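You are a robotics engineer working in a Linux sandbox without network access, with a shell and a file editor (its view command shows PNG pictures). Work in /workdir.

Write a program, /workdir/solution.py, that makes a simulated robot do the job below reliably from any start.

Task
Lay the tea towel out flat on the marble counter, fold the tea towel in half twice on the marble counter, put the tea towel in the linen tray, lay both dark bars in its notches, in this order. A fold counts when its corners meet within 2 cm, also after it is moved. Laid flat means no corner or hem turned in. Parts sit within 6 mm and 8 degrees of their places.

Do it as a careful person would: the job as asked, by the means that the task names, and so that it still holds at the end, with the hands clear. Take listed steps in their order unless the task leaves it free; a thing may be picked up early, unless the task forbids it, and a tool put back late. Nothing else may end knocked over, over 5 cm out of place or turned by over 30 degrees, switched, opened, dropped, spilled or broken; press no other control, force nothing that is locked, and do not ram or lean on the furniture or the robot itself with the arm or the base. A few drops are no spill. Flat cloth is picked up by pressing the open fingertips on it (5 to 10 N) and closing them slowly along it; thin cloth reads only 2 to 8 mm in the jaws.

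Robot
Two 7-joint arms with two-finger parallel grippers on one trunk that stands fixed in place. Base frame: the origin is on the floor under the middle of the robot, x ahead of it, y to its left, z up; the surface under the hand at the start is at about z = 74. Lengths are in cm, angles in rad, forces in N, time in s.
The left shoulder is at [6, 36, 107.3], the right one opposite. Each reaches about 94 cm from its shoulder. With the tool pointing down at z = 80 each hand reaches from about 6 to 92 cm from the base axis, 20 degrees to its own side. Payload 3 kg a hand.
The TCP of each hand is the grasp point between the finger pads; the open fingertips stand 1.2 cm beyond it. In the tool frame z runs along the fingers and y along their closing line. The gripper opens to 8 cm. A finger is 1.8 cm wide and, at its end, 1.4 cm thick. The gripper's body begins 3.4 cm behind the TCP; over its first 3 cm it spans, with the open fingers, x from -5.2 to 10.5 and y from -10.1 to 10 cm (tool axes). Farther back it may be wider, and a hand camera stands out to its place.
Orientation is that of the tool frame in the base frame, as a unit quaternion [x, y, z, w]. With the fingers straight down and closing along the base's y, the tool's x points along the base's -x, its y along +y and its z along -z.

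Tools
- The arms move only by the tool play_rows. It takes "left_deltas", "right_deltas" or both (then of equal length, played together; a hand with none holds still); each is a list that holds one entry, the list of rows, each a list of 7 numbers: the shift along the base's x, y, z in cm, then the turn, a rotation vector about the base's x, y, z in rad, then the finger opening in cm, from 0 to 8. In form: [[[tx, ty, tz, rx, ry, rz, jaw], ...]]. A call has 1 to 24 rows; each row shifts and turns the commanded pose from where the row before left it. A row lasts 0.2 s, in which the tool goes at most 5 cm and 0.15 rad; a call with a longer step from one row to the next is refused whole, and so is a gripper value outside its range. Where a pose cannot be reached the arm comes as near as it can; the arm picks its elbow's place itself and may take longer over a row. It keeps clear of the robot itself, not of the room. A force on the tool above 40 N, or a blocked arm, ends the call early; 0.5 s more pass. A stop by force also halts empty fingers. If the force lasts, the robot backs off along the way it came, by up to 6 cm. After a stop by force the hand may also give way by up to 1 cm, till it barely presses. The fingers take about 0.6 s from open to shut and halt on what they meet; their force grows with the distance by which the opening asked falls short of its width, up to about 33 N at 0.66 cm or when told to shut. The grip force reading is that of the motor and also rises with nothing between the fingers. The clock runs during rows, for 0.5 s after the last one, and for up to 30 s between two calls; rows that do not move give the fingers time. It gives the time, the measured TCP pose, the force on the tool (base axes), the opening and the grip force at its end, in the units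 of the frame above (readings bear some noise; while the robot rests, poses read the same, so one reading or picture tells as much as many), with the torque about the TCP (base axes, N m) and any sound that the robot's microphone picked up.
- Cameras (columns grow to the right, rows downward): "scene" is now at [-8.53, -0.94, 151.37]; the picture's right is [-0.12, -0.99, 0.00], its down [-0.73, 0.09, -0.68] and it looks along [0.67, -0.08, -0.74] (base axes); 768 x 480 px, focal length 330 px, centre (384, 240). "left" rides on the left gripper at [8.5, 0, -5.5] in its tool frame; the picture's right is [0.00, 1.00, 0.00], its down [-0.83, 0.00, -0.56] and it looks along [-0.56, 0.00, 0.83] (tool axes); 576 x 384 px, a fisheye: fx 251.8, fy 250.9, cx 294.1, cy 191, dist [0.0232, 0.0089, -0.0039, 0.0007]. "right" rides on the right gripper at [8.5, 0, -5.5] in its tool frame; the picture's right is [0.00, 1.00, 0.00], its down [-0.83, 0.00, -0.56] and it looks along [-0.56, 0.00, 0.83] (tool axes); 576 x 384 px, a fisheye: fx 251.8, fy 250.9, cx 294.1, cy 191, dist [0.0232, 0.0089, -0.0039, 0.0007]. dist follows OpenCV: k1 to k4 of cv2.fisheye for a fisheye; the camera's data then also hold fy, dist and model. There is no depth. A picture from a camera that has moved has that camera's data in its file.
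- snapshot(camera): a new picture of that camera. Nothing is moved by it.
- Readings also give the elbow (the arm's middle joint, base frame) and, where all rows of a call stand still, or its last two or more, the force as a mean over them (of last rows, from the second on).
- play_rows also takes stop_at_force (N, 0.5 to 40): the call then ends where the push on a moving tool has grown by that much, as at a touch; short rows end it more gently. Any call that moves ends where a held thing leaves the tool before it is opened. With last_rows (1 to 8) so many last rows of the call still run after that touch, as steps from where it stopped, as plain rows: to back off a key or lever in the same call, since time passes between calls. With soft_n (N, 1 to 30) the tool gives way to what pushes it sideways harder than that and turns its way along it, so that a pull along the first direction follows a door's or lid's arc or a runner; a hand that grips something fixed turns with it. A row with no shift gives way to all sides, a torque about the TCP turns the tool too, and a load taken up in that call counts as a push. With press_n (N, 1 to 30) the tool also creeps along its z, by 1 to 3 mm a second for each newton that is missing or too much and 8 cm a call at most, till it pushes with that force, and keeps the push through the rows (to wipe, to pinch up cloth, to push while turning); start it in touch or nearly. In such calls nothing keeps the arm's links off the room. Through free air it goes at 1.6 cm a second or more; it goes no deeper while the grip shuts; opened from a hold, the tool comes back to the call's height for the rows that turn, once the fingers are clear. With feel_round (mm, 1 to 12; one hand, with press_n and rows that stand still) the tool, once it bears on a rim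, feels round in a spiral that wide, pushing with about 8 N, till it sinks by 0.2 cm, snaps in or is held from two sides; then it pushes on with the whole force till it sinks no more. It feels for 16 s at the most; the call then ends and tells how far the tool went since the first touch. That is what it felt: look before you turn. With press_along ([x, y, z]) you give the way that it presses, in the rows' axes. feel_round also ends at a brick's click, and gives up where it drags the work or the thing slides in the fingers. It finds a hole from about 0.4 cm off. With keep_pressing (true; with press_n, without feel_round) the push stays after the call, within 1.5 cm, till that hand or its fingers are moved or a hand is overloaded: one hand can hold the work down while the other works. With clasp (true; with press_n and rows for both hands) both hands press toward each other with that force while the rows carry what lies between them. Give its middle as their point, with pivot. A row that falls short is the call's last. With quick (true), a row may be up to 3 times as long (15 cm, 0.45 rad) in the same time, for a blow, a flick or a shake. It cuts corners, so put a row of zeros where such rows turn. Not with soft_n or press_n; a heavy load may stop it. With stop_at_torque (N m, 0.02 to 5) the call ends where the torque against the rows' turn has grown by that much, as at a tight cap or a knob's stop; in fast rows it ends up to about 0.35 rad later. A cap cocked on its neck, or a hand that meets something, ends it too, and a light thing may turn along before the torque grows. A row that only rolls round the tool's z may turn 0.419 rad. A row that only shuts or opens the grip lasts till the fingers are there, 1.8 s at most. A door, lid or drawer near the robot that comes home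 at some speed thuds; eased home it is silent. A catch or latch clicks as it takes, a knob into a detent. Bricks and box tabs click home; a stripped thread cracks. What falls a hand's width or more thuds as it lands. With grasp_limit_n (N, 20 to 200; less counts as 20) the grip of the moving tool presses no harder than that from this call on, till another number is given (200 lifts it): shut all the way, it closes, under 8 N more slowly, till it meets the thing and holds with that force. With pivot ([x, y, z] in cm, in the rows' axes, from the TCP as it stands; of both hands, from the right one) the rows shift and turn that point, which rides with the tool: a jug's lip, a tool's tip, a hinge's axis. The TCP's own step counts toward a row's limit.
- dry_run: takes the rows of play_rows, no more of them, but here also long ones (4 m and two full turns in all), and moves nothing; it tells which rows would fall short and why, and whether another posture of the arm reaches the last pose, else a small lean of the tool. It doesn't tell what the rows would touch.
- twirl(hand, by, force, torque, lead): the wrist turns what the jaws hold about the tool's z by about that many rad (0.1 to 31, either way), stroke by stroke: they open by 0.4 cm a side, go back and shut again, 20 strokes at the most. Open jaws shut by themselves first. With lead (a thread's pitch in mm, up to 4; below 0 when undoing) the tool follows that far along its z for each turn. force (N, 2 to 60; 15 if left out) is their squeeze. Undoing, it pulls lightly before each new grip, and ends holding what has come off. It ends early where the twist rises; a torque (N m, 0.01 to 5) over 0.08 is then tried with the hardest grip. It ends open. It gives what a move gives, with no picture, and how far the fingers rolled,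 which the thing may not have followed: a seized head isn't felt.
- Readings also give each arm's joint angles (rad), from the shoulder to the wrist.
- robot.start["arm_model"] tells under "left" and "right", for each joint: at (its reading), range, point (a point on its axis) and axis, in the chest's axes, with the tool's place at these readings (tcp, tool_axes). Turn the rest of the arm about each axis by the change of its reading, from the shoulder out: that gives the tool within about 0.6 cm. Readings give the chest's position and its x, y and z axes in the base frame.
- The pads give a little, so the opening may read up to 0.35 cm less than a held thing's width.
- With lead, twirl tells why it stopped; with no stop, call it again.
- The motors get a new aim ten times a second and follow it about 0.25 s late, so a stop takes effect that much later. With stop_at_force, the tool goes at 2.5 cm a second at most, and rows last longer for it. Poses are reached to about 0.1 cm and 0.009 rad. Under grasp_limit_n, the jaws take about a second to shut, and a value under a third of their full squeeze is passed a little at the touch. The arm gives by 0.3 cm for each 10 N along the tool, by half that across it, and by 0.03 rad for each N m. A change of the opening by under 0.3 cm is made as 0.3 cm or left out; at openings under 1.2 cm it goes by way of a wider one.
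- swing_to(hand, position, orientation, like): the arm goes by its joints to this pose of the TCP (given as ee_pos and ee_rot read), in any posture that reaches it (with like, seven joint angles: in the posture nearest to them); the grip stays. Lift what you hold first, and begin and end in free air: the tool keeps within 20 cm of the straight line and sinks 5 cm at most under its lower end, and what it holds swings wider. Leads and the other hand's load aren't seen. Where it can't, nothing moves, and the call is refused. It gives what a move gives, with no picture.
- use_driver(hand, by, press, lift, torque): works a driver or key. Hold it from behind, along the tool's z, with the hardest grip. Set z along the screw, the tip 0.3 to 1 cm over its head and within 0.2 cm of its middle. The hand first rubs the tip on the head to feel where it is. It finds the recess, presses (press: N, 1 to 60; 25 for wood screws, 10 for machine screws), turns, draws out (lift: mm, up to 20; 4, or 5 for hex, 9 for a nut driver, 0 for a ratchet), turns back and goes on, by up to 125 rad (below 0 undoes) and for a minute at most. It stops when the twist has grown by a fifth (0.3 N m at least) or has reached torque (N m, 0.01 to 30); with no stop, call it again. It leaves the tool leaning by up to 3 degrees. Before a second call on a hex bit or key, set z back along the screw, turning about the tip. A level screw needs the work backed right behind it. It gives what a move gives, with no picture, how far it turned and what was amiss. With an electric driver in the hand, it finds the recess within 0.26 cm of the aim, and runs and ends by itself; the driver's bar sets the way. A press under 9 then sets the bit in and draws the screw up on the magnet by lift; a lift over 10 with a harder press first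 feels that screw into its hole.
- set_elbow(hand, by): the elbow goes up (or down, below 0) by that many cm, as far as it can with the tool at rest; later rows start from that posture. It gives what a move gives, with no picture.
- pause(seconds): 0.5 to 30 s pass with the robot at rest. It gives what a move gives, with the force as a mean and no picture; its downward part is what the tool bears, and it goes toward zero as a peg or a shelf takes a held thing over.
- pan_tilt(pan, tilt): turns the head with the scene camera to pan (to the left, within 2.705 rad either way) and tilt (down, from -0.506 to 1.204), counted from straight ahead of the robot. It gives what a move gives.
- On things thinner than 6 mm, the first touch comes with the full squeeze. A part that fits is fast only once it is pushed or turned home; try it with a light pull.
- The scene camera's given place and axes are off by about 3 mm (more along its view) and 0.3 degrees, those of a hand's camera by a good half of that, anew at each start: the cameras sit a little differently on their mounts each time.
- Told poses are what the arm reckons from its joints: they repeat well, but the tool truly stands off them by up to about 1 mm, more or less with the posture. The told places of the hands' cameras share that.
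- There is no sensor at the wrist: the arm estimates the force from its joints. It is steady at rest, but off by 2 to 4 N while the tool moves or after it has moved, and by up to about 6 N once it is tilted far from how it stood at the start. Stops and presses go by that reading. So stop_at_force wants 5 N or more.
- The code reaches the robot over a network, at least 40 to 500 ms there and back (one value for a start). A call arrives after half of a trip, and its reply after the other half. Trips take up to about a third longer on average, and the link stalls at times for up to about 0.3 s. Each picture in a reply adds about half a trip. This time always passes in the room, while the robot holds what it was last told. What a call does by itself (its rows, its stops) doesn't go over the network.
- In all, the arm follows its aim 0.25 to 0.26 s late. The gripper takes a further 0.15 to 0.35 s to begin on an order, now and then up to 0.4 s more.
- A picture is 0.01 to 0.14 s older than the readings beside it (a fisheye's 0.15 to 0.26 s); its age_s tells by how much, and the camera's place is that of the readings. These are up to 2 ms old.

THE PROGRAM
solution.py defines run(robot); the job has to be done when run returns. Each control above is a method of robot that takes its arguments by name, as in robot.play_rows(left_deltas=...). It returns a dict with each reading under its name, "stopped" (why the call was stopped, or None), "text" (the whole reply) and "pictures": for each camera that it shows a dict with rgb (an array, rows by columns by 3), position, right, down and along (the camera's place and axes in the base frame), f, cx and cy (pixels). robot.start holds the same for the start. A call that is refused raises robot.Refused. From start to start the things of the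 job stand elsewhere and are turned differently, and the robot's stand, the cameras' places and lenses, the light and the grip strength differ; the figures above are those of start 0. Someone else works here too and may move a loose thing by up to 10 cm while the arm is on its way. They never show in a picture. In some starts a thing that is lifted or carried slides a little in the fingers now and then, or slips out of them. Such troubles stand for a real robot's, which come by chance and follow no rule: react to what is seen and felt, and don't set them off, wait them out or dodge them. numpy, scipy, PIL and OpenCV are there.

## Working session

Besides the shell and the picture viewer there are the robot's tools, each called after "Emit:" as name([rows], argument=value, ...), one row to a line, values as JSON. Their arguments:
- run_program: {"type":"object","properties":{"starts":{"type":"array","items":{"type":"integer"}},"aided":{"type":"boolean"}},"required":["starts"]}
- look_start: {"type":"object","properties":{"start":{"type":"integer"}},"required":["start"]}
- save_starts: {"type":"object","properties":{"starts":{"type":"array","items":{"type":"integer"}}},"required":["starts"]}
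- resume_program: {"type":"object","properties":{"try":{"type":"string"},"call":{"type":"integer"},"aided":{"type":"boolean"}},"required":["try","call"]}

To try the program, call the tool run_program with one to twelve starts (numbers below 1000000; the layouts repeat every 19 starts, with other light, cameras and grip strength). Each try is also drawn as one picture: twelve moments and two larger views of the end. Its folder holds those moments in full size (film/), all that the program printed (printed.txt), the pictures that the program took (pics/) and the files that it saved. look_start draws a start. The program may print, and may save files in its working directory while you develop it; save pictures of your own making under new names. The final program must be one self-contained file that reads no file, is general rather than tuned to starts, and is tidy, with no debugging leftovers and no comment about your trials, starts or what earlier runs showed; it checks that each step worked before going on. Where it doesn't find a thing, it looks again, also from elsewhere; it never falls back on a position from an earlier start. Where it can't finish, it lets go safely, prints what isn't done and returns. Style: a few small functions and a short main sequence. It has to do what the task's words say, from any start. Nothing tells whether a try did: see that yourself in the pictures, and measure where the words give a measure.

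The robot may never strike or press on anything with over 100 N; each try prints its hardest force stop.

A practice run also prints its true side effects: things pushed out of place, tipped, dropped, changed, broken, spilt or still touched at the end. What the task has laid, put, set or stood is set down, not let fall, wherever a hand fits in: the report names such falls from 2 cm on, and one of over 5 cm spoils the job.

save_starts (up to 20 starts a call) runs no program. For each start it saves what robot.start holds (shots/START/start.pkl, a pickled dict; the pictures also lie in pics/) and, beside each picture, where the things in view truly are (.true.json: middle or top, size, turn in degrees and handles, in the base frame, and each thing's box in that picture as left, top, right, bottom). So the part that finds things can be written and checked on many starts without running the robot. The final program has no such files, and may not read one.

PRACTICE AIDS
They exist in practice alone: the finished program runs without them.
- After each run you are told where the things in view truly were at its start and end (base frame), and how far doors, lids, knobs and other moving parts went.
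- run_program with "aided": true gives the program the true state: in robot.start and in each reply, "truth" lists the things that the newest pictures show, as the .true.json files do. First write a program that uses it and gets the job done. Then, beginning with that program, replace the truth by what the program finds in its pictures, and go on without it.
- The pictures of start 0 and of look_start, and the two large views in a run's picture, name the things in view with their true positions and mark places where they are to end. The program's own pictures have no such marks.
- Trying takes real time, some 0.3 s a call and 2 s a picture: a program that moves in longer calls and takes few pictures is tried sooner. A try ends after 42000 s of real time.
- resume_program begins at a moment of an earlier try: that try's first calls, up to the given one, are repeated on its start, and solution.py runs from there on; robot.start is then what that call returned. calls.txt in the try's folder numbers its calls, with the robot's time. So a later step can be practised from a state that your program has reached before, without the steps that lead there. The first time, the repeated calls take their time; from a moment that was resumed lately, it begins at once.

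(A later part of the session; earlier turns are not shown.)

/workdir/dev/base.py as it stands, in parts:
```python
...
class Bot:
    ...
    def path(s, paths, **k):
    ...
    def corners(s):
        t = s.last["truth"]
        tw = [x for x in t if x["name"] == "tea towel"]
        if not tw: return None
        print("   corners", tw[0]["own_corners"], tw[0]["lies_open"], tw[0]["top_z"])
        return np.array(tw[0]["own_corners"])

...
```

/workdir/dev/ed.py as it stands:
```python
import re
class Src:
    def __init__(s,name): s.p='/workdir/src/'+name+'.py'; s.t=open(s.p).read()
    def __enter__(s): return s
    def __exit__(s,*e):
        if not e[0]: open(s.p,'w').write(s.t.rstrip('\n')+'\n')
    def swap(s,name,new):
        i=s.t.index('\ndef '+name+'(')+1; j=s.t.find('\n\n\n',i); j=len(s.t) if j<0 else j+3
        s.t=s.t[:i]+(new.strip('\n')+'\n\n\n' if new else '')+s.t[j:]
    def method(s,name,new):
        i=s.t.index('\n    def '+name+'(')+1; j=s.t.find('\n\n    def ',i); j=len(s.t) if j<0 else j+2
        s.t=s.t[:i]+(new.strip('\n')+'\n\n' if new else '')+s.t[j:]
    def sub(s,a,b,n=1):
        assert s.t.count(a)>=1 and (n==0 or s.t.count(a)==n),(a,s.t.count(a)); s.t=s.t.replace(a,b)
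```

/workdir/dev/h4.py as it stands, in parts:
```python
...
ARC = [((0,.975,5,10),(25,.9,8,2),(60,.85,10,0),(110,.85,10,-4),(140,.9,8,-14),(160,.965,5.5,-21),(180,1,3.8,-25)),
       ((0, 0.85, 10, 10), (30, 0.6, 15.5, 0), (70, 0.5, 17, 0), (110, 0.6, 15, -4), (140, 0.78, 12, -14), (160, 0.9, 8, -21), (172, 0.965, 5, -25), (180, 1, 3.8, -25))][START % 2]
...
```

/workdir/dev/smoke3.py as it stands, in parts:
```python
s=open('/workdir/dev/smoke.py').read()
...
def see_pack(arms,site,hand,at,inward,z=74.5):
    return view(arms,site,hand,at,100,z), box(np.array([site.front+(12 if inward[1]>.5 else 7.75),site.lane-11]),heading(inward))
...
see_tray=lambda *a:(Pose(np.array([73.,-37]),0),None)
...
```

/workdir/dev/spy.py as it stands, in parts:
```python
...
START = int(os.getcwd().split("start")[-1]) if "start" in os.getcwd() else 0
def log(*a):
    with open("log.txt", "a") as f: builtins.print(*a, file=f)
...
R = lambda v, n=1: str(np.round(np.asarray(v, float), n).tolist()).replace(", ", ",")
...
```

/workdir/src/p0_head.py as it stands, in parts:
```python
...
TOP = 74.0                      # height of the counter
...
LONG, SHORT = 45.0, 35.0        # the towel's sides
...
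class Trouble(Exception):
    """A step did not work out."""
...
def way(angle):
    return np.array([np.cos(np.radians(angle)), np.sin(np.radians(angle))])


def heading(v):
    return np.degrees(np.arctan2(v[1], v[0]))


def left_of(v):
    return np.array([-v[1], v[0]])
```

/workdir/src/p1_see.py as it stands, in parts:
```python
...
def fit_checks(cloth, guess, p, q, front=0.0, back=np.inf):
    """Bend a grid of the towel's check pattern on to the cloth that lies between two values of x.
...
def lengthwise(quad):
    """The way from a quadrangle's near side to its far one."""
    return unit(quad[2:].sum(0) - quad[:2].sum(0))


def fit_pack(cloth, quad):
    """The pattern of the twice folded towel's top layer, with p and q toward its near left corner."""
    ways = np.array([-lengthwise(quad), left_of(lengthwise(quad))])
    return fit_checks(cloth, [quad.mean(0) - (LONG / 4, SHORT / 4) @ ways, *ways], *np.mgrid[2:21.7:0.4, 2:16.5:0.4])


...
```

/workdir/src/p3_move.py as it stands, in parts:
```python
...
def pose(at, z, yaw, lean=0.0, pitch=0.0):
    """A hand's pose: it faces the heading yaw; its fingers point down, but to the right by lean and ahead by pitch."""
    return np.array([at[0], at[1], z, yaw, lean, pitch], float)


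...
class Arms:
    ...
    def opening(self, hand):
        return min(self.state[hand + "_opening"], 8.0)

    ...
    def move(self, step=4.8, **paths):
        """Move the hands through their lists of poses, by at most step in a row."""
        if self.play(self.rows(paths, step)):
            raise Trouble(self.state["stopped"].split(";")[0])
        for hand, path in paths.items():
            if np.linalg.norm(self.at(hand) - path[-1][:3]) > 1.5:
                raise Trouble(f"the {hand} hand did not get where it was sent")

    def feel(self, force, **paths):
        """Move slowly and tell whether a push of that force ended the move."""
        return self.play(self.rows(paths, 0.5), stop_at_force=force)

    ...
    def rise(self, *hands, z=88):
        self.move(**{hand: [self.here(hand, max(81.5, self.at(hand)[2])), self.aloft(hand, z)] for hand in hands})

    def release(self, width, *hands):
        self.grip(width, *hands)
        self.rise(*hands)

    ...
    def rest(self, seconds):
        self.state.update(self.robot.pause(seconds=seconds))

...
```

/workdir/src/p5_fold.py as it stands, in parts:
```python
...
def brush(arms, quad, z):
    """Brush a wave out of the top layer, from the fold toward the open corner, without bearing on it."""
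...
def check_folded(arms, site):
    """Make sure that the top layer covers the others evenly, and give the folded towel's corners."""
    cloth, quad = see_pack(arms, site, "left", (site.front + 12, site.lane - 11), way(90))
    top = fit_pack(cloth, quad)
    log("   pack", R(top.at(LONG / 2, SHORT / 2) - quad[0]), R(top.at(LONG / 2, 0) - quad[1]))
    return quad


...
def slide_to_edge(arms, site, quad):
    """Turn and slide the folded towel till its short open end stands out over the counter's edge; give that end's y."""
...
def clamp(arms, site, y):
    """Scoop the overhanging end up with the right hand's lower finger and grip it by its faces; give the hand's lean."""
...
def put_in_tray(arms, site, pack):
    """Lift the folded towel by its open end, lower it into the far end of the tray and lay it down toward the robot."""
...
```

```bash
cd /workdir && cat src/p2_things* src/p6_bars*
```

```text
Counter = namedtuple("Counter", "front left")
Pose = namedtuple("Pose", "at angle")


def commonest(values, within=0.7):
    """The value round which most of the values gather."""
    values = np.asarray(values)
    close = np.abs(values[:, None] - values) < within
    return float(np.median(values[close[close.sum(1).argmax()]]))


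def find_counter(pic):
    """The front and left edges of the marble."""
    plan = Plan(pic, (20, -80), (100, 80), TOP, res=4)
    pale = (np.abs(plan.red) < 0.13) & (np.abs(plan.yellow) < 0.1) & (plan.light > -0.85) & plan.seen
    marble = largest(plan.opened(plan.closed(pale, 0.8), 4))
    if marble.sum() < 1200 * plan.res ** 2:
        return None
    front = commonest(plan.x[marble.argmax(0), 0][marble.any(0)])
    rows = marble.any(1) & (plan.x[:, 0] < front + 30)
    return Counter(front, commonest(plan.y[0, -1 - marble[:, ::-1].argmax(1)][rows]))


def find_card(pics, counter):
    """Points along the foot of the printed card at the back, from the plane in which two views of its print agree."""
    across, up = np.meshgrid(np.arange(-40, 40, 0.7), np.arange(0, 18, 0.7))

    def card(s):
        foot = np.array([s[0], counter.left - 45]) + across[..., None] * way(90 + s[1])
        return np.dstack([foot + (up * np.sin(np.radians(s[2])))[..., None] * way(s[1]),
                          TOP + up * np.cos(np.radians(s[2]))])

    def prints(s):
        views = [colours({**pic, "log": pic["log"][:250]}, card(s)) for pic in pics]
        return [np.clip(-red - yellow - 0.2, 0, 0.4) * views[0][3] * views[1][3] for _, red, yellow, _ in views]

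    def discord(s):
        a, b = prints(s)
        return -(a * b).sum() / np.sqrt((a * a).sum() * (b * b).sum() + 1)

    guess = min(product(counter.front + np.arange(28, 56, 1.5), range(-24, 25, 6), (10, 25)), key=discord)
    best = minimize(discord, guess, method="Nelder-Mead", options={"initial_simplex": guess + np.eye(4, 3) * (1, 4, 6)})
    if best.fun > -0.6:
        return []
    printed = across[np.minimum(*prints(best.x)) > 0.1]
    return card(best.x)[0, (across[0] > printed.min() - 5) & (across[0] < printed.max() + 5), :2]


def ramp(value, zero, one):
    return np.clip((value - zero) / (one - zero), 0, 1)


def like_tray(light, red, yellow):
    return ramp(yellow, 0.03, 0.25) * ramp(red, -0.1, 0.05)


def like_bar(light, red, yellow):
    return ramp(red, 0.04, 0.16) * ramp(red, 0.6, 0.45) * ramp(red - yellow, -0.02, 0.04) * ramp(light + red, -0.15, -0.3)


def outside(points, oblong, size):
    """How far points lie outside an oblong of the given pose and size."""
    return np.maximum(*[np.abs((points - oblong.at) @ way(oblong.angle + 90 * k)) - size[k] / 2 for k in (0, 1)])


Box = namedtuple("Box", "size bottom end_top side_top likeness")
TRAY_BOX = Box(TRAY, TOP, END_WALL, RIM, like_tray)


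def bar_box(bottom):
    return Box(BAR, bottom, bottom + BAR[1], bottom + BAR[1], like_bar)


def fit_box(pic, box, rough):
    """The exact pose of an oblong thing, from its outline against the background, or None."""
    along, out = np.meshgrid(np.linspace(-0.4, 0.4, 31), np.arange(-0.55, 0.6, 0.1))
    camera = [(pic["position"][:2] - rough.at) @ way(rough.angle + turn) for turn in (0, 90)]
    strips = []
    for axis, sign in product((0, 1), (-1, 1)):
        z = box.bottom if sign * camera[axis] > box.size[axis] / 2 else (box.end_top, box.side_top)[axis]
        level = [sign * (box.size[axis] / 2 + out), along * box.size[1 - axis]]
        strips.append(np.dstack([level[axis], level[1 - axis], np.full_like(out, z)]))
    spots, inside = np.vstack(strips), np.vstack([0.5 - 0.5 * np.tanh(out / 0.15)] * 4)

    def misfit(s):
        points = spots @ Rotation.from_euler("z", s[2], degrees=True).as_matrix().T + [s[0], s[1], 0]
        return np.abs(box.likeness(*colours(pic, points)[:3]) - inside).mean()

    steps = np.arange(-1.6, 1.7, 0.4)
    guess = min((np.r_[rough.at, rough.angle] + d for d in product(steps, steps, (-2, 0, 2))), key=misfit)
    best = minimize(misfit, guess, method="Nelder-Mead", options={"initial_simplex": guess + np.eye(4, 3) * (.3, .3, 1)})
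    return Pose(best.x[:2], best.x[2]) if best.fun < 0.3 else None


def find_boxes(pic, counter, box):
    """The poses of all oblong things of one kind on the right of the counter, the clearest first."""
    plan = Plan(pic, (counter.front - 4, counter.left - 125), (counter.front + 60, counter.left - 35),
                (box.bottom + box.side_top) / 2, res=3)
    alike = (box.likeness(plan.light, plan.red, plan.yellow) * plan.seen * (plan.x > counter.front + 0.2)).astype("f")
    offsets = np.moveaxis(np.mgrid[-20:20.01:1 / plan.res, -20:20.01:1 / plan.res], 0, -1)
    angles, scores = np.arange(-45, 135, 3), []
    for out in (outside(offsets, Pose(0, angle), box.size) for angle in angles):
        core, flank = np.abs(out + 0.8) < 0.7, np.abs(out - 1) < 0.4
        scores.append(cv2.filter2D(alike, -1, (core / core.sum() - 0.6 * flank / flank.sum()).astype("f")))
    score, poses = np.max(scores, 0), []
    while score.max() > 0.5:
        i, j = np.unravel_index(score.argmax(), score.shape)
        rough = Pose(np.array([plan.x[i, j], plan.y[i, j]]), angles[np.argmax([s[i, j] for s in scores])])
        score[outside(np.dstack([plan.x, plan.y]), rough, np.add(box.size, (8, 0))) < 1] = 0
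        poses.append(fit_box(pic, box, rough))
    return [found for found in poses if found]


def notch_lines(tray):
    """The poses that bars have in the far and in the near pair of notches."""
    return [Pose(tray.at + end * NOTCH * way(tray.angle), tray.angle + 90) for end in (1, -1)]


def profile(pic, line, along, z, aside=0.0):
    """Brightness, redness and yellowness along a level line."""
    across = np.multiply.outer(aside + np.linspace(-0.35, 0.35, 5), way(line.angle + 90))
    level = line.at + np.multiply.outer(along, way(line.angle)) + across[:, None]
    return np.mean(colours(pic, np.dstack([level, np.full(level.shape[:2], z)]))[:3], 1)


def bar_lies_in(pic, line):
    light, red, _ = profile(pic, line, np.arange(-7, 7, 0.1), NOTCH_FLOOR + BAR[1])
    return np.mean((red > 0.15) & (red < 0.5) & (light + red < -0.2)) > 0.85


def bar_shift(pic, line):
    """How far the middle of a bar in its notches lies from the middle between the tray's walls."""
    along = np.arange(-17, 17, 0.05)

    def middle(inside, length):
        steps = np.gradient(ndimage.gaussian_filter1d(inside, 3))
        score = np.where(np.abs(along - along[:, None] - length) < 0.8, steps[:, None] - steps, 0)
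        return along[list(np.unravel_index(score.argmax(), score.shape))].mean()

    seen = profile(pic, line, along, NOTCH_FLOOR + BAR[1])
    light, red, _ = seen - np.median(seen[:, np.abs(along) < 7], 1, keepdims=True)
    walls = sum(profile(pic, line, along, RIM, aside)[1:].sum(0) for aside in (-2.5, 2.5))
    return middle(-np.minimum(np.hypot(light, 2 * red), 0.8), BAR[0]) - middle(np.minimum(walls, 1.2), TRAY[1])


# ---------------------------------------------------------------- the bars

def over_bar(bar, z):
    return pose(bar.at, z, bar.angle)


def take_bar(arms, bar, bottom):
    """Look at a bar again from close by, grip it by its middle and lift it; give where it lay."""
    arms.jaw["right"] = 3.1
    if bottom == TOP:
        arms.move(right=[pose(bar.at + 4 * way(bar.angle - 90), 88, bar.angle - 90)])
        bar = fit_box(arms.look("right"), bar_box(bottom), bar)
        if not bar:
            raise Trouble("the bar is no longer where it was")
    spot = over_bar(bar, bottom + GRIP_HEIGHT)
    arms.move(right=[raised(spot, 86), raised(spot, max(79.5, spot[2] + 3))])
    if arms.feel(10, right=[spot]) and arms.at("right")[2] > spot[2] + 0.6:
        raise Trouble("something is in the fingers' way")
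    arms.grip(0, "right")
    if abs(arms.opening("right") - BAR[1]) > 0.4:
        raise Trouble("the grip missed the bar")
    arms.move(step=2.5, right=[raised(spot, spot[2] + 6)])
    return bar


def seat_bar(arms, line):
    """Lower the held bar into a pair of notches, feeling for them where it comes down on the rim."""
    seated, clear = NOTCH_FLOOR + GRIP_HEIGHT, RIM + GRIP_HEIGHT + 1.2
    wiggle = [[*way(line.angle + 90) * 0.15 * x, 0, 0, 0, 0.02 * turn, 0]
              for x, turn in ((1, 0), (-2, 0), (1, 0), (0, 1), (0, -1), (0, -1), (0, 1))]
    for miss in (0, 0.35, -0.35, 0.7, -0.7, 0):
        spot = over_bar(line._replace(at=line.at + miss * way(line.angle - 90)), clear)
        height = max(clear, arms.at("right")[2])
        arms.move(step=3, right=[arms.here("right", height), raised(spot, height), spot])
        if not arms.feel(6, right=[raised(spot, seated - 0.8)]):
            break
        if arms.at("right")[2] > seated + 0.35:
            arms.press(5, right=wiggle)
        if arms.at("right")[2] < seated + 0.35:
            return
    raise Trouble("the bar does not find the notches")


def move_bar(arms, bar, bottom, line):
    """Bring a bar into a pair of notches, or else set it back down."""
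    try:
        bar = take_bar(arms, bar, bottom)
        seat_bar(arms, line)
    except Trouble as trouble:
        print("Laying a bar again:", trouble)
        if arms.holds("right"):
            with suppress(Trouble):
                arms.move(step=3, right=[arms.here("right", 82), over_bar(bar, 82)])
                arms.feel(6, right=[over_bar(bar, bottom + GRIP_HEIGHT - 0.5)])
    arms.release(3.1, "right")


def fetch_bar(arms, site, pic, tray, line):
    """Bring a bar that lies in no notch toward the given ones: one that fell into the tray, or the nearest loose one."""
    filled = [notches for notches in notch_lines(tray) if bar_lies_in(pic, notches)]
    for bar in find_boxes(pic, site, bar_box(NOTCH_FLOOR)):
        if outside(bar.at, tray, TRAY) < 0 and all(np.linalg.norm(bar.at - notches.at) > 3 for notches in filled):
            return move_bar(arms, bar, NOTCH_FLOOR - 0.3, line)
    loose = [bar for bar in find_boxes(pic, site, bar_box(TOP)) if outside(bar.at, tray, TRAY) > 0
             and all(abs((bar.at - notches.at) @ way(tray.angle)) > 5 for notches in filled)]
    if not loose:
        raise Trouble("a bar does not show")
    bar, *others = sorted(loose, key=lambda bar: bar.at[0])
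    if outside(bar.at, tray, TRAY) < 3.9 or any(outside(bar.at, other, BAR) < 3 for other in others):
        return arms.stroke(5, 0, right=[pose(bar.at + (0, y), TOUCH + BAR[1], bar.angle) for y in (0, 19)])
    return move_bar(arms, bar, TOP, line)


def sits_well(arms, line):
    """Look at a bar in its notches from close by, and shift it if it is off their middle."""
    arms.move(right=[pose(line.at + 3 * way(line.angle - 90), 90, line.angle - 90)])
    shift = bar_shift(arms.look("right"), line)
    if abs(shift) > 1.3:
        shift *= 0.65  # one end has sunk into the tray, which makes the shift look larger
    if abs(shift) > 0.45:
        move_bar(arms, line._replace(at=line.at + shift * way(line.angle)), NOTCH_FLOOR, line)
    return abs(shift) <= 0.45


def lay_bars(arms, site):
    """Lay a bar in each pair of notches, looking after each one."""
    for done in range(ROUNDS):
        tray, pic = see_tray(arms, site, done)
        empty = [line for line in notch_lines(tray) if not bar_lies_in(pic, line)]
        try:
            if empty:
                fetch_bar(arms, site, pic, tray, empty[0])
            elif all(sits_well(arms, line) for line in notch_lines(tray)):
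                return
        except Trouble as trouble:
            print("Looking at the bars again:", trouble)
    raise Trouble("the bars are not both in their notches")


def run(robot):
    arms = Arms(robot)
    try:
        site = survey(arms)
        stow_towel(arms, site)
        lay_bars(arms, site)
        print("The towel lies folded in the tray, under both bars.")
    except Trouble as trouble:
        print("Not done:", trouble)
        with suppress(Trouble):
            arms.release(4, *HANDS)
```

```bash
cd /workdir && cat src/p1_see*; cat dev/h4.py dev/f8.py dev/spy.py dev/build.sh
```

```text
# ---------------------------------------------------------------- seeing

def project(pic, points):
    """Pixel columns and rows of base-frame points."""
    d = points - np.asarray(pic["position"])
    x, y, z = d @ pic["right"], d @ pic["down"], d @ pic["along"]
    r = np.maximum(np.hypot(x, y), 1e-9)
    t = np.arctan2(r, z)
    if "dist" in pic:
        t = t * (1 + sum(k * t ** (2 * i + 2) for i, k in enumerate(pic["dist"])))
    else:
        t = np.tan(np.minimum(t, 1.5))
    return pic["cx"] + pic["f"] * t * x / r, pic["cy"] + pic.get("fy", pic["f"]) * t * y / r


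def marble_white(rgb):
    """The log colour of the marble: the brightest large part of a picture."""
    rgb = cv2.blur(rgb.astype("f"), (5, 5))[:260].reshape(-1, 3)
    rgb = rgb[rgb.max(1) < 250]
    least = rgb.min(1)
    return np.log(np.median(rgb[least > np.percentile(least, 88)], 0) + 2)


def balanced(pic, white):
    """The picture with its log colours against the marble's."""
    return {**pic, "log": (np.log(cv2.GaussianBlur(pic["rgb"].astype("f"), (0, 0), 0.6) + 2) - white).astype("f")}


def colours(pic, points):
    """Brightness, redness and yellowness at a grid of points, and which of them are in view."""
    u, v = project(pic, points)
    r, g, b = np.moveaxis(cv2.remap(pic["log"], u.astype("f"), v.astype("f"), cv2.INTER_LINEAR), -1, 0)
    rows, cols = pic["log"].shape[:2]
    seen = (u > 1) & (u < cols - 2) & (v > 1) & (v < rows - 2)
    if "dist" in pic:
        seen &= (np.hypot(u - pic["cx"], v - pic["cy"]) < 280) & (v < 325)
    return g, r - g, g - b, seen


class Plan:
    """A picture laid out on a level plane, with rows along x and columns along y."""

    def __init__(self, pic, low, high, z=TOP + 0.1, res=5):
        self.low, self.res = np.array(low, float), res
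        self.x, self.y = np.meshgrid(*[np.arange(a, b, 1 / res) for a, b in zip(low, high)], indexing="ij")
        points = np.stack([self.x, self.y, np.full_like(self.x, z)], -1)
        self.light, self.red, self.yellow, self.seen = colours(pic, points)

    def at(self, image, points):
        return ndimage.map_coordinates(image, ((points - self.low) * self.res).T, order=1, mode="nearest")

    def points(self, mask):
        return np.stack([self.x[mask], self.y[mask]], -1)

    def grown(self, mask, width):
        n = int(width * self.res) | 1
        return cv2.dilate(mask.astype("u1"), cv2.getStructuringElement(cv2.MORPH_ELLIPSE, (n, n))) > 0

    def opened(self, mask, width):
        return self.grown(~self.grown(~mask, width), width)

    def closed(self, mask, width):
        return ~self.opened(~mask, width)


def largest(mask):
    labels, count = ndimage.label(mask)
    return labels == 1 + np.argmax(np.bincount(labels.ravel(), minlength=2)[1:]) if count else mask


class Cloth(Plan):
    """A plan of the towel: tone runs from 0 (no cloth) to 1 (red check), mask is its outline."""

    def __init__(self, pic, counter, z=TOP + 0.1):
        super().__init__(pic, (counter.front - 10, counter.left - 110), (counter.front + 50, counter.left + 6), z)
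        beside = (self.x < counter.front + 0.3) | (self.y > counter.left - 0.3)
        checks = self.opened((self.red > 0.55) & (self.yellow < 0.25) & self.seen & ~beside, 0.5)
        near = self.grown(largest(self.grown(checks, 5)), 4.5)
        tint = self.red + 0.8 * self.yellow
        marble = (self.seen & ~near & ~beside & (np.abs(tint) < 0.15) & (self.light > -1.2)).astype("f")
        spread = lambda image: cv2.GaussianBlur(image, (0, 0), 4 * self.res)
        tint = tint - spread(tint * marble) / (spread(marble) + 1e-4)
        self.tone = (np.log1p(np.clip(tint, 0, 1) / 0.1) / np.log1p(10)).astype("f")
        dull = self.light + self.red < np.where(beside, -0.5, -1.0)
        other = ((self.yellow > np.where(beside, 0.14, 0.2)) | dull) & (self.red < 0.7)
        self.tone[~self.seen | ~near | self.opened(other, 0.3)] = 0
        body = self.opened((self.tone > 0.36) & (self.red > self.yellow) & ~beside, 0.5)
        self.mask = ndimage.binary_fill_holes(largest(self.opened(self.closed(body, 2.4), 1.0)))


def check_pattern(p, q, reds, firsts=(1.32, 1.615)):
    """The tone at p along the long hem and q along the short hem from a corner.

    reds tells for both hems whether the first stripe across them is a red one.
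    """
    a, b = [0.5 + (0.5 - red) * np.tanh(2.7 * np.sin(np.pi * (np.maximum(s, 0.5) - first) / STRIPE))
            for s, red, first in zip((p, q), reds, firsts)]
    inside = (1 + np.tanh(p / 0.2)) * (1 + np.tanh(q / 0.2)) / 4
    return inside * np.minimum(0.22 + 0.3 * (a + b) + 0.4 * a * b, 1)


def corner_weight(p, q):
    """How much each spot round a corner counts: most of all the bare marble next to it."""
    edge = np.minimum(p, q)
    weight = (edge > -2) * (np.maximum(p, q) < 5.2) * np.exp(-(p * p + q * q) / 25) * np.where(edge < -0.3, 2, 1)
    return weight / weight.sum()


Corner = namedtuple("Corner", "at long short misfit")


def fit_corner(cloth, at, long, short, reds):
    """Refine a corner's place and the directions of its hems against the check pattern."""
    p, q = np.mgrid[-1.9:5.2:0.25, -1.9:5.2:0.25].reshape(2, -1)
    model, weight = check_pattern(p, q, reds), corner_weight(p, q)
    spots = lambda s: s[:2] + np.outer(p, s[2:4]) + np.outer(q, s[4:])

    def residual(s):
        error = cloth.at(cloth.tone, spots(s)) - model
        stretch = [np.hypot(*s[2:4]) - 1, np.hypot(*s[4:]) - 1, 0.15 * s[2:4] @ s[4:]]
        return np.r_[np.sqrt(weight) * (error - np.clip(weight @ error, -0.1, 0.1)), 0.3 * np.array(stretch)]

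    s = least_squares(residual, np.r_[at, long, short], x_scale=[1, 1, .2, .2, .2, .2], max_nfev=25).x
    unseen = weight @ (1 - cloth.at(cloth.seen.astype("f"), spots(s)))
    return Corner(s[:2], unit(s[2:4]), unit(s[4:]), np.linalg.norm(residual(s)) + 0.3 * unseen)


def find_corners(cloth, limit):
    """The towel's corners that lie open on the marble, the clearest first."""
    offsets = np.moveaxis(np.mgrid[-7:7.01:2 / cloth.res, -7:7.01:2 / cloth.res], 0, -1)
    small = cv2.GaussianBlur(cloth.tone, (0, 0), 1)[::2, ::2]
    blur = lambda image, kernel: cv2.filter2D(image, -1, kernel.astype("f"), borderType=cv2.BORDER_CONSTANT)
    hems = [np.array([way(a), way(a + span)]) for a in range(0, 360, 10) for span in (78, 98)]
    fits = []
    for reds in product((0, 1), repeat=2):
        errors = []
        for hem in hems:
            p, q = np.moveaxis(offsets @ np.linalg.inv(hem), -1, 0)
            model, weight = check_pattern(p, q, reds, (1.47, 1.47)), corner_weight(p, q)
            errors.append(blur(small ** 2, weight) - 2 * blur(small, weight * model) + (weight * model ** 2).sum())
        error, best = np.min(errors, 0), np.argmin(errors, 0)
        dips = np.argwhere((error == ndimage.minimum_filter(error, 5)) & (error < 0.035))
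        for dip in sorted(dips, key=lambda d: error[tuple(d)])[:4]:
            at, (u, v) = cloth.low + dip * 2 / cloth.res, hems[best[tuple(dip)]]
            fits += [fit_corner(cloth, at, u, v, reds), fit_corner(cloth, at, v, u, reds[::-1])]
    corners = []
    for fit in sorted(fits, key=lambda c: c.misfit):
        if fit.misfit < limit and all(np.linalg.norm(fit.at - c.at) > 4 for c in corners):
            corners.append(fit)
    return corners


def lies_on_top(cloth, corner):
    """Whether the checks run on unbroken along a corner's long hem, as they do where no other layer covers it."""
    def follow(reds):
        shape, misfits = np.r_[corner.at, corner.long, corner.short, np.zeros(4)], []
        for reach in range(6, 19, 3):
            p, q = np.mgrid[0.3:reach:0.3, 0.3:5:0.3].reshape(2, -1)
            model, basis = check_pattern(p, q, reds), np.c_[p ** 0, p, q, p * p / 100, p * q / 100]

            def residual(s):
                error = cloth.at(cloth.tone, basis @ s.reshape(5, 2)) - model
                stretch = np.array([np.hypot(*s[2:4]), np.hypot(*s[4:6])]) - 1
                return np.r_[(error - error.mean()) / np.sqrt(p.size), 0.3 * stretch, 0.02 * s[6:]]

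            shape = least_squares(residual, shape, x_scale=[1, 1, .1, .1, .2, .2, 1, 1, 1, 1], max_nfev=15).x
            misfits.append(np.linalg.norm(residual(shape)))
        return misfits

    return min(map(follow, product((0, 1), repeat=2)))[-1] < 0.115


def tip_of(cloth, outward):
    """The point of the towel that stands out farthest in a direction, and the area of its last 5 cm."""
    points = cloth.points(cloth.opened(cloth.mask, 2))
    depth = (points @ outward).max() - points @ outward
    band = points[np.abs(depth - 2) < 1]
    aside = np.abs((band - points[depth.argmin()]) @ left_of(outward))
    return band[aside < aside.min() + 6].mean(0) + 2 * outward, (depth < 5).sum() / cloth.res ** 2


def outline(cloth):
    """The towel's corners, from straight lines along its four sides."""
    body = cloth.closed(cloth.mask, 6)
    rim = cloth.points(body & cloth.grown(~body, 0.6))
    box, lines = cv2.boxPoints(cv2.minAreaRect(rim.astype("f"))), []
    for a, b in zip(box, np.roll(box, -1, 0)):
        along, across = ((rim - (a + b) / 2) @ v for v in (unit(b - a), left_of(unit(b - a))))
        side = rim[(np.abs(along) < np.linalg.norm(b - a) / 2 - 2) & (np.abs(across) < 3.5)]
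        if len(side) < 20:
            raise Trouble("the towel is out of shape")
        u, v, x, y = cv2.fitLine(side.astype("f"), cv2.DIST_L1, 0, 0.01, 0.001).ravel()
        lines.append([-v, u, v * x - u * y])
    meets = np.cross(lines, np.roll(lines, 1, 0)).astype(float)
    return meets[:, :2] / meets[:, 2:]


def in_order(quad, ahead):
    """A quadrangle's near left, near right, far right and far left corner, as seen looking along ahead."""
    ways = np.array([way(heading(ahead) + turn) for turn in (135, -135, -45, 45)])
    return quad[np.argmax(ways @ np.array([unit(corner - quad.mean(0)) for corner in quad]).T, 1)]


def sides(quad):
    return np.linalg.norm(quad - np.roll(quad, -1, 0), axis=1)


def check_size(quad, length, width, slack):
    if (np.abs(sides(quad) - [length, width] * 2).reshape(2, 2) > slack).any():
        raise Trouble("the towel is out of shape")
    return quad


Sheet = namedtuple("Sheet", "at misfit flaw")


def whole_pattern(p, q, reds):
    """The tone at p along the towel's length and q along its width from its middle."""
    a, b = [0.5 + (0.5 - red) * np.tanh(2.7 * np.sin(np.pi * s / STRIPE)) for s, red in zip((p, q), reds)]
    inside = (1 + np.tanh((LONG / 2 - np.abs(p)) / 0.2)) * (1 + np.tanh((SHORT / 2 - np.abs(q)) / 0.2)) / 4
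    return inside * np.minimum(0.22 + 0.3 * (a + b) + 0.4 * a * b, 1)


def fit_checks(cloth, guess, p, q, front=0.0, back=np.inf):
    """Bend a grid of the towel's check pattern on to the cloth that lies between two values of x.

    The guess holds the place of the towel's middle and the ways of p and q.
    The result gives the places of the pattern's points, and the mean and the worst misfit.
    """
    terms = lambda p, q: np.polynomial.legendre.legvander2d(np.divide(p, LONG / 2), np.divide(q, SHORT / 2), (6, 5))
    basis, orders = terms(p, q).reshape(p.size, -1), np.add.outer(range(7), range(6)).ravel()

    def refine(shape, model, order, blur):
        tone = cv2.GaussianBlur(cloth.tone, (0, 0), blur * cloth.res)
        slopes, stiffness = np.gradient(tone, 1 / cloth.res), np.tile(np.where(orders > order, 1e6, 1 + orders ** 2 / 4), 2)
        for _ in range(12):
            spots = basis @ shape
            on_top = spots[:, 0] > front
            error = (ndimage.gaussian_filter(model, blur / 0.4).ravel() - cloth.at(tone, spots)) * on_top
            slope = np.hstack([basis * (cloth.at(s, spots) * on_top)[:, None] for s in slopes])
            shape = shape + np.linalg.solve(slope.T @ slope + np.diag(stiffness), slope.T @ error).reshape(2, -1).T
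        return error.std(), shape, model, (error * (spots[:, 0] < back)).reshape(p.shape)

    start = np.linalg.lstsq(basis, np.c_[np.ones(p.size), p.ravel(), q.ravel()] @ guess, rcond=None)[0]
    fit = min((refine(start, whole_pattern(p, q, reds), 2, 0.5) for reds in product((0, 1), repeat=2)), key=lambda f: f[0])
    for order, blur in ((4, 0.5), (11, 0.2)):
        fit = refine(fit[1], fit[2], order, blur)
    misfit, shape, _, error = fit
    return Sheet(lambda p, q: (terms(p, q) @ shape).squeeze(), misfit, np.sqrt(ndimage.gaussian_filter(error ** 2, 1.5).max()))


def fit_sheet(cloth, site):
    """The pattern of the spread towel, with p to the left and q to the back; a far hem with no room may be uneven."""
    near_left, near_right, far_right, far_left = check_size(in_order(outline(cloth), way(0)), LONG, SHORT, 7)
    back, room = unit(far_left + far_right - near_left - near_right), site.back - site.front - SHORT + 1.5
    guess = [(far_left + far_right - SHORT * back) / 2, (far_left - far_right) / LONG, back]
    return fit_checks(cloth, guess, *np.mgrid[-23.2:23.3:0.4, -18.2:18.3:0.4], site.front + 0.6, site.back + 2 * room)


def lengthwise(quad):
    """The way from a quadrangle's near side to its far one."""
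    return unit(quad[2:].sum(0) - quad[:2].sum(0))


def fit_pack(cloth, quad):
    """The pattern of the twice folded towel's top layer, with p and q toward its near left corner."""
    ways = np.array([-lengthwise(quad), left_of(lengthwise(quad))])
    return fit_checks(cloth, [quad.mean(0) - (LONG / 4, SHORT / 4) @ ways, *ways], *np.mgrid[2:21.7:0.4, 2:16.5:0.4])


def sheet_corners(sheet, inset=0.0):
    """The near left, near right, far right and far left corner, or the points so far inside of both hems."""
    return sheet.at(np.array([1, -1, -1, 1]) * (LONG / 2 - inset), np.array([-1, -1, 1, 1]) * (SHORT / 2 - inset))


def skew(sheet):
    """How far the far hem lies to the left of the near one."""
    near_left, near_right, far_right, far_left = sheet_corners(sheet)
    excess = np.linalg.norm(near_right - far_left) - np.linalg.norm(near_left - far_right)
    return excess * np.hypot(LONG, SHORT) / LONG / 2


def unevenness(sheet):
    """The worst sign of a crease, a turned-in corner or a turned-in hem: below 1 on a towel that lies flat."""
    quad = sheet_corners(sheet)
    tips = 6 * np.sqrt(2) - np.linalg.norm(quad - sheet_corners(sheet, 6), axis=1)
    return max(sheet.flaw / 0.26, tips.max() / 0.85, np.max([LONG, SHORT] * 2 - sides(quad)) / 1.0)
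TRIES, ROUNDS = 1, 8
ARC = [((0,.975,5,10),(25,.9,8,2),(60,.85,10,0),(110,.85,10,-4),(140,.9,8,-14),(160,.965,5.5,-21),(180,1,3.8,-25)),
       ((0, 0.85, 10, 10), (30, 0.6, 15.5, 0), (70, 0.5, 17, 0), (110, 0.6, 15, -4), (140, 0.78, 12, -14), (160, 0.9, 8, -21), (172, 0.965, 5, -25), (180, 1, 3.8, -25))][START % 2]
_check = check_folded
def check_folded(arms, site):
    quad = _check(arms, site)
    for z in (76.6, 76.1):
        brush(arms, quad, z)
        quad = _check(arms, site)
    return quad
TRIES, ROUNDS = 1, 8


# ---- dev wrapper
import builtins, os, sys, traceback, json
START = int(os.getcwd().split("start")[-1]) if "start" in os.getcwd() else 0
def log(*a):
    with open("log.txt", "a") as f: builtins.print(*a, file=f)
def print(*a):
    log("**", *a)
R = lambda v, n=1: str(np.round(np.asarray(v, float), n).tolist()).replace(", ", ",")
class Spy:
    def __init__(s, robot): s.r = robot; s.start = robot.start; s.Refused = robot.Refused; s.n = 0; s.seen = {}; s.truth = robot.start.get("truth")
    def __getattr__(s, name):
        def f(**k):
            r = getattr(s.r, name)(**k); s.n += 1
            who = ">".join(fr.name for fr in traceback.extract_stack()[:-1] if fr.filename == f.__code__.co_filename and fr.name not in ("run", "_run", "play", "trial", "stow_towel", "g", "pinch_corners", "<listcomp>", "<dictcomp>", "<module>"))
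            line = f"{s.n} [{r.get('t', 0):.0f}] {who}"
            if name == "snapshot": line += " " + k["camera"]
            else:
                for h in HANDS:
                    if h + "_deltas" in k: line += f" {h[0].upper()}{R(r[h + '_ee_pos'])} F{np.round(r[h + '_force']).astype(int).tolist()} o{r[h + '_opening']}".replace(", ", ",")
                for h in HANDS:
                    if h + "_deltas" in k or k.get("hand") == h: line += f" J{h[0]}{R(r[h + '_joint angles'])}"
                if r.get("stopped"): line += " STOP " + r["stopped"][:70]
                short = [x for x in r.get("text", "").split("\n") if " short" in x or "reach" in x]
                if short: line += " SHORT " + " ".join(short)[:400]
            s.truth = r.get("truth") or s.truth
            new = {}
            for t in r.get("truth") or []:
                if t["name"] == "tea towel": new["T"] = f"{t['own_corners']} {t['lies_open']} {t['top_z']}".replace(", ", ",")
                if t["name"] == "linen tray" and "centre" in t: new["Y"] = R(t["centre"] + [t["yaw"]])
                if t["name"] == "dark bar": new["B"] = (new.get("B", "") + " " + R(t["centre"] + [t["yaw"], t["tilt"]])).strip()
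            for key, v in new.items():
                if v != s.seen.get(key): line += f"\n      {key} " + v
                s.seen[key] = v
            log(line)
            return r
        return f
_find = find_corners
def find_corners(cloth, limit=0.2):
    cs = _find(cloth, 0.14)
    log("   corners", [(np.round(c.at, 1).tolist(), round(heading(c.long)), round(heading(c.short)), round(float(c.misfit), 3)) for c in cs[:6]])
    return [c for c in cs if c.misfit < limit]
def spied(name, show, only=lambda caller: True):
    inner = globals()[name]
    def g(*a, **k):
        r = inner(*a, **k)
        if only(sys._getframe(1).f_code.co_name): log("   " + name, show(r, *a))
        return r
    globals()[name] = g
P = lambda p: p and R(np.r_[p.at, p.angle], 2)
spied("in_order", lambda q, *a: f"{R(q)} sides {R(sides(q))}")
spied("find_boxes", lambda r, pic, c, box: f"{box.size} {box.bottom} " + " ".join(map(P, r)))
spied("fit_box", lambda r, *a: P(r), lambda caller: caller != "find_boxes")
spied("bar_shift", lambda r, *a: r and round(r, 2))
spied("lies_on_top", lambda r, *a: r)
spied("survey", lambda r, *a: R(r))
spied("fit_sheet", lambda r, *a: f"U {unevenness(r):.2f} skew {skew(r):.2f} std {r.misfit:.3f} flaw {r.flaw:.2f} tips {R(8.49 - np.linalg.norm(sheet_corners(r) - sheet_corners(r, 6), axis=1))} sides {R(sides(sheet_corners(r)))} quad {R(sheet_corners(r))}")
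_run = globals().get("run")
def run(robot):
    try: (globals().get("trial") or _run)(Spy(robot))
    except Exception:
        log("** " + traceback.format_exc()[-400:].replace("\n", " "))
spied("fit_pack", lambda r, *a: f"std {r.misfit:.3f} flaw {r.flaw:.2f}")
#!/bin/bash
# build.sh [experiment]  -> solution.py ; "final" leaves the wrapper out
cd /workdir
if [ "$1" = final ]; then cat src/p*.py > solution.py; else cat src/p*.py dev/spy.py ${1:+dev/$1.py} > solution.py; fi
python -m py_compile solution.py && wc -l solution.py
```

```bash
cd /workdir && cat > /tmp/e.py <<'EOF'
import sys; sys.path.insert(0,'dev')
from ed import Src
with Src('p1_see') as s:
    s.swap('fit_pack', '''def fit_pack(cloth, quad):
    """The pattern of the twice folded towel's top layer, with p and q toward its far right corner."""
    ways = np.array([lengthwise(quad), -left_of(lengthwise(quad))])
    return fit_checks(cloth, [quad.mean(0) - (LONG / 4, SHORT / 4) @ ways, *ways], *np.mgrid[2:21.7:0.4, 2:16.5:0.4])
''')
with Src('p5_fold') as s:
    s.sub("as seen looking inward from its short open end", "as seen looking inward from the second fold")
    s.sub("    arc = ARC\n", """    arc = ((0, 0.975, 5, 10), (25, 0.9, 8, 2), (60, 0.85, 10, 0), (110, 0.85, 10, -4), (140, 0.9, 8, -14),
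           (160, 0.965, 5.5, -21), (180, 1, 3.8, -25))
""")
    s.swap('brush', '''def brush(arms, quad):
    """Brush a wave out of the top layer, from the fold toward the open corner, without bearing on it."""
    inward = lengthwise(quad)
    at = lambda way_on, z: pose(quad[1] + 4.5 * left_of(inward) + way_on * inward, z, heading(inward))
    arms.jaw["left"] = 4
    arms.move(left=[at(4, 82)])
    arms.move(step=1, left=[at(4, TOP + 2.1), at(LONG / 2 + 2, TOP + 2.1)])
    arms.rise("left")
''')
    s.swap('check_folded', '''def check_folded(arms, site):
    """Make sure that the top layer covers the others evenly, and give the folded towel's corners."""
    for _ in range(3):
        cloth, quad = see_pack(arms, site, "left", (site.front + 12, site.lane - 11), way(-90))
        top = fit_pack(cloth, quad)
        log("   pack", R(top.at(LONG / 2, SHORT / 2) - quad[2]), R(top.at(LONG / 2, 0) - quad[3]))
        if top.misfit < 0.05 and np.linalg.norm(top.at(LONG / 2, SHORT / 2) - quad[2]) < 1.7:
            return quad
        brush(arms, quad)
    raise Trouble("the corners do not meet")
''')
    s.sub("till its short open end stands out over", "till its second fold stands out over")
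    s.sub('arms.opening("right") > 0.38', 'arms.opening("right") > 0.3')
    s.sub('raise Trouble("the grip misses a layer")', 'raise Trouble("the grip misses the fold")')
    s.swap('put_in_tray', '''def put_in_tray(arms, site, pack):
    """Lift the folded towel by its fold, lower it into the far end of the tray and lay it down toward the robot."""
    y = slide_to_edge(arms, site, pack)
    tray, _ = see_tray(arms, site)
    lean = clamp(arms, site, y)
    arms.move(step=2.5, right=[pose((site.front + x, y), z, 90, tip) for x, z, tip in ((0, 81, lean - 10), (5, 93, 20), (14, 104, 0))])
    at = lambda x, z, lean=0: pose(tray.at + x * way(tray.angle), z, tray.angle + 90, lean)
    first, *path, last = LANDING
    arms.move(step=3, right=[at(*first)])
    arms.rest(1)
    arms.move(step=2, right=[at(*point) for point in path])
    arms.feel(10, right=[at(*last)])
    arms.release(4, "right")
''')
EOF
python /tmp/e.py && cat > dev/i1.py <<'EOF'
TRIES, ROUNDS = 1, 8
LANDING = [((16.5, 102), (16.5, 95.8), (12, 95.5), (6, 92), (0, 86), (-5, 81, 12), (-8, 78.4, 20)),
           ((12.75, 102), (12.25, 96.5), (9.75, 94), (2.75, 88.5), (-2.75, 82.5), (-5.75, 80.3, 16), (-7.25, 78.4, 20))][START % 2]
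def lay_bars(arms, site): pass
EOF
cat dev/smoke3.py; dev/build.sh i1; cat dev/f6.py; cat dev/cq.py
```

```text
s=open('/workdir/dev/smoke.py').read()
exec(s[:s.index("for h in HANDS: arms.white")]); exec(s[s.index("def attempt"):s.index("a='016_start10")])
f.pics=['/workdir/shots/10/pics/000_left']
shape=np.zeros((42,2)); shape[0]=(65,14); shape[6]=(0.5,22.5); shape[1]=(17.5,0)
sh=Sheet(lambda p,q:(np.polynomial.legendre.legvander2d(np.divide(p,22.5),np.divide(q,17.5),(6,5))@shape).squeeze(),.05,.2)
def box(c,a): return np.array([c+u*11.25*way(a)+v*8.75*way(a+90) for u,v in ((-1,1),(-1,-1),(1,-1),(1,1))])
real=see_pack
def see_pack(arms,site,hand,at,inward,z=74.5):
    return view(arms,site,hand,at,100,z), box(np.array([site.front+(12 if inward[1]>.5 else 7.75),site.lane-11]),heading(inward))
attempt(brush,arms,box(np.array([57.,3]),90),76.2); attempt(unskew,arms,site,sh,1.5); attempt(fold_once,arms,site,sh); attempt(fold_again,arms,site); pk=attempt(check_folded,arms,site)
see_tray=lambda *a:(Pose(np.array([73.,-37]),0),None)
attempt(put_in_tray,arms,site,pk); attempt(check_stowed,arms,site); attempt(real,arms,site,'left',(60,10),way(0))
attempt(lay_flat,arms,site); attempt(put_down,arms,site)
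1351 solution.py
TRIES, ROUNDS = 1, 6
CREASE = (4.8, 4.2)[START % 2]
def trial(robot):
    arms = Arms(robot)
    site = survey(arms)
    try: stow_towel(arms, site)
    except Trouble as trouble: print("Not done:", trouble)
import sys,re,glob,numpy as np
# cq.py run [starts]: corners (relative to the edge and the hand's y) through the clamp
for d in sorted(glob.glob(f'runs/{int(sys.argv[1]):03d}_start*'),key=lambda s:int(s.split('start')[1])):
    if sys.argv[2:] and d.split('start')[1] not in sys.argv[2:]: continue
    rows=[]
    for l in open(d+'/log.txt'):
        if l.startswith('   survey'): F=eval(l.split()[1])[0]
        if l[0].isdigit(): rows.append([l,rows[-1][1] if rows else None])
        elif l.startswith('      T'): rows[-1][1]=np.array(eval(l.split()[1]))
    print(d[9:],F); order=None; prev=None
    for l,T in rows:
        w=l.split(); m=re.search(r' R(\[\S*\]) F\S+ o(\S+)',l)
        if m and ('clamp' in w[2] or re.search('put_in_tray>(move|feel|release>grip)',w[2])):
            p=np.array(eval(m[1]))
            if order is None: order=np.argsort(T[:,2])
            ref=np.array([F,p[1],74]) if 'clamp' in w[2] else p
            if prev is not None and np.abs(T-prev).max()<.3 and 'grip' not in w[2]: continue
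            prev=T; print('  ',w[0],w[2].split('>',1)[1][:14].ljust(14),'o'+m[2],' '.join('(%+.1f,%+.1f,%+.1f)'%tuple(T[k]-ref) for k in order),'STOP' if 'STOP' in l else '')
```

```bash
cd /workdir && sed -i 's/attempt(brush,arms,box(np.array(\[57.,3\]),90),76.2)/attempt(brush,arms,box(np.array([57.,3]),-90))/; s/12 if inward\[1\]>.5 else/12 if abs(inward[1])>.5 else/; s/pk=attempt(check_folded,arms,site)/attempt(check_folded,arms,site); pk=box(np.array([57.,3]),-90)/' dev/smoke3.py && python dev/smoke3.py 2>&1 | tail -20
```

```text
brush ok None
unskew ok None
fold_once ok None
fold_again ok None
check_folded Trouble the corners do not meet
put_in_tray ok None
check_stowed Trouble the towel does not lie neatly in the tray
see_pack Trouble the towel is out of shape
lay_flat ok None
put_down ok None
```

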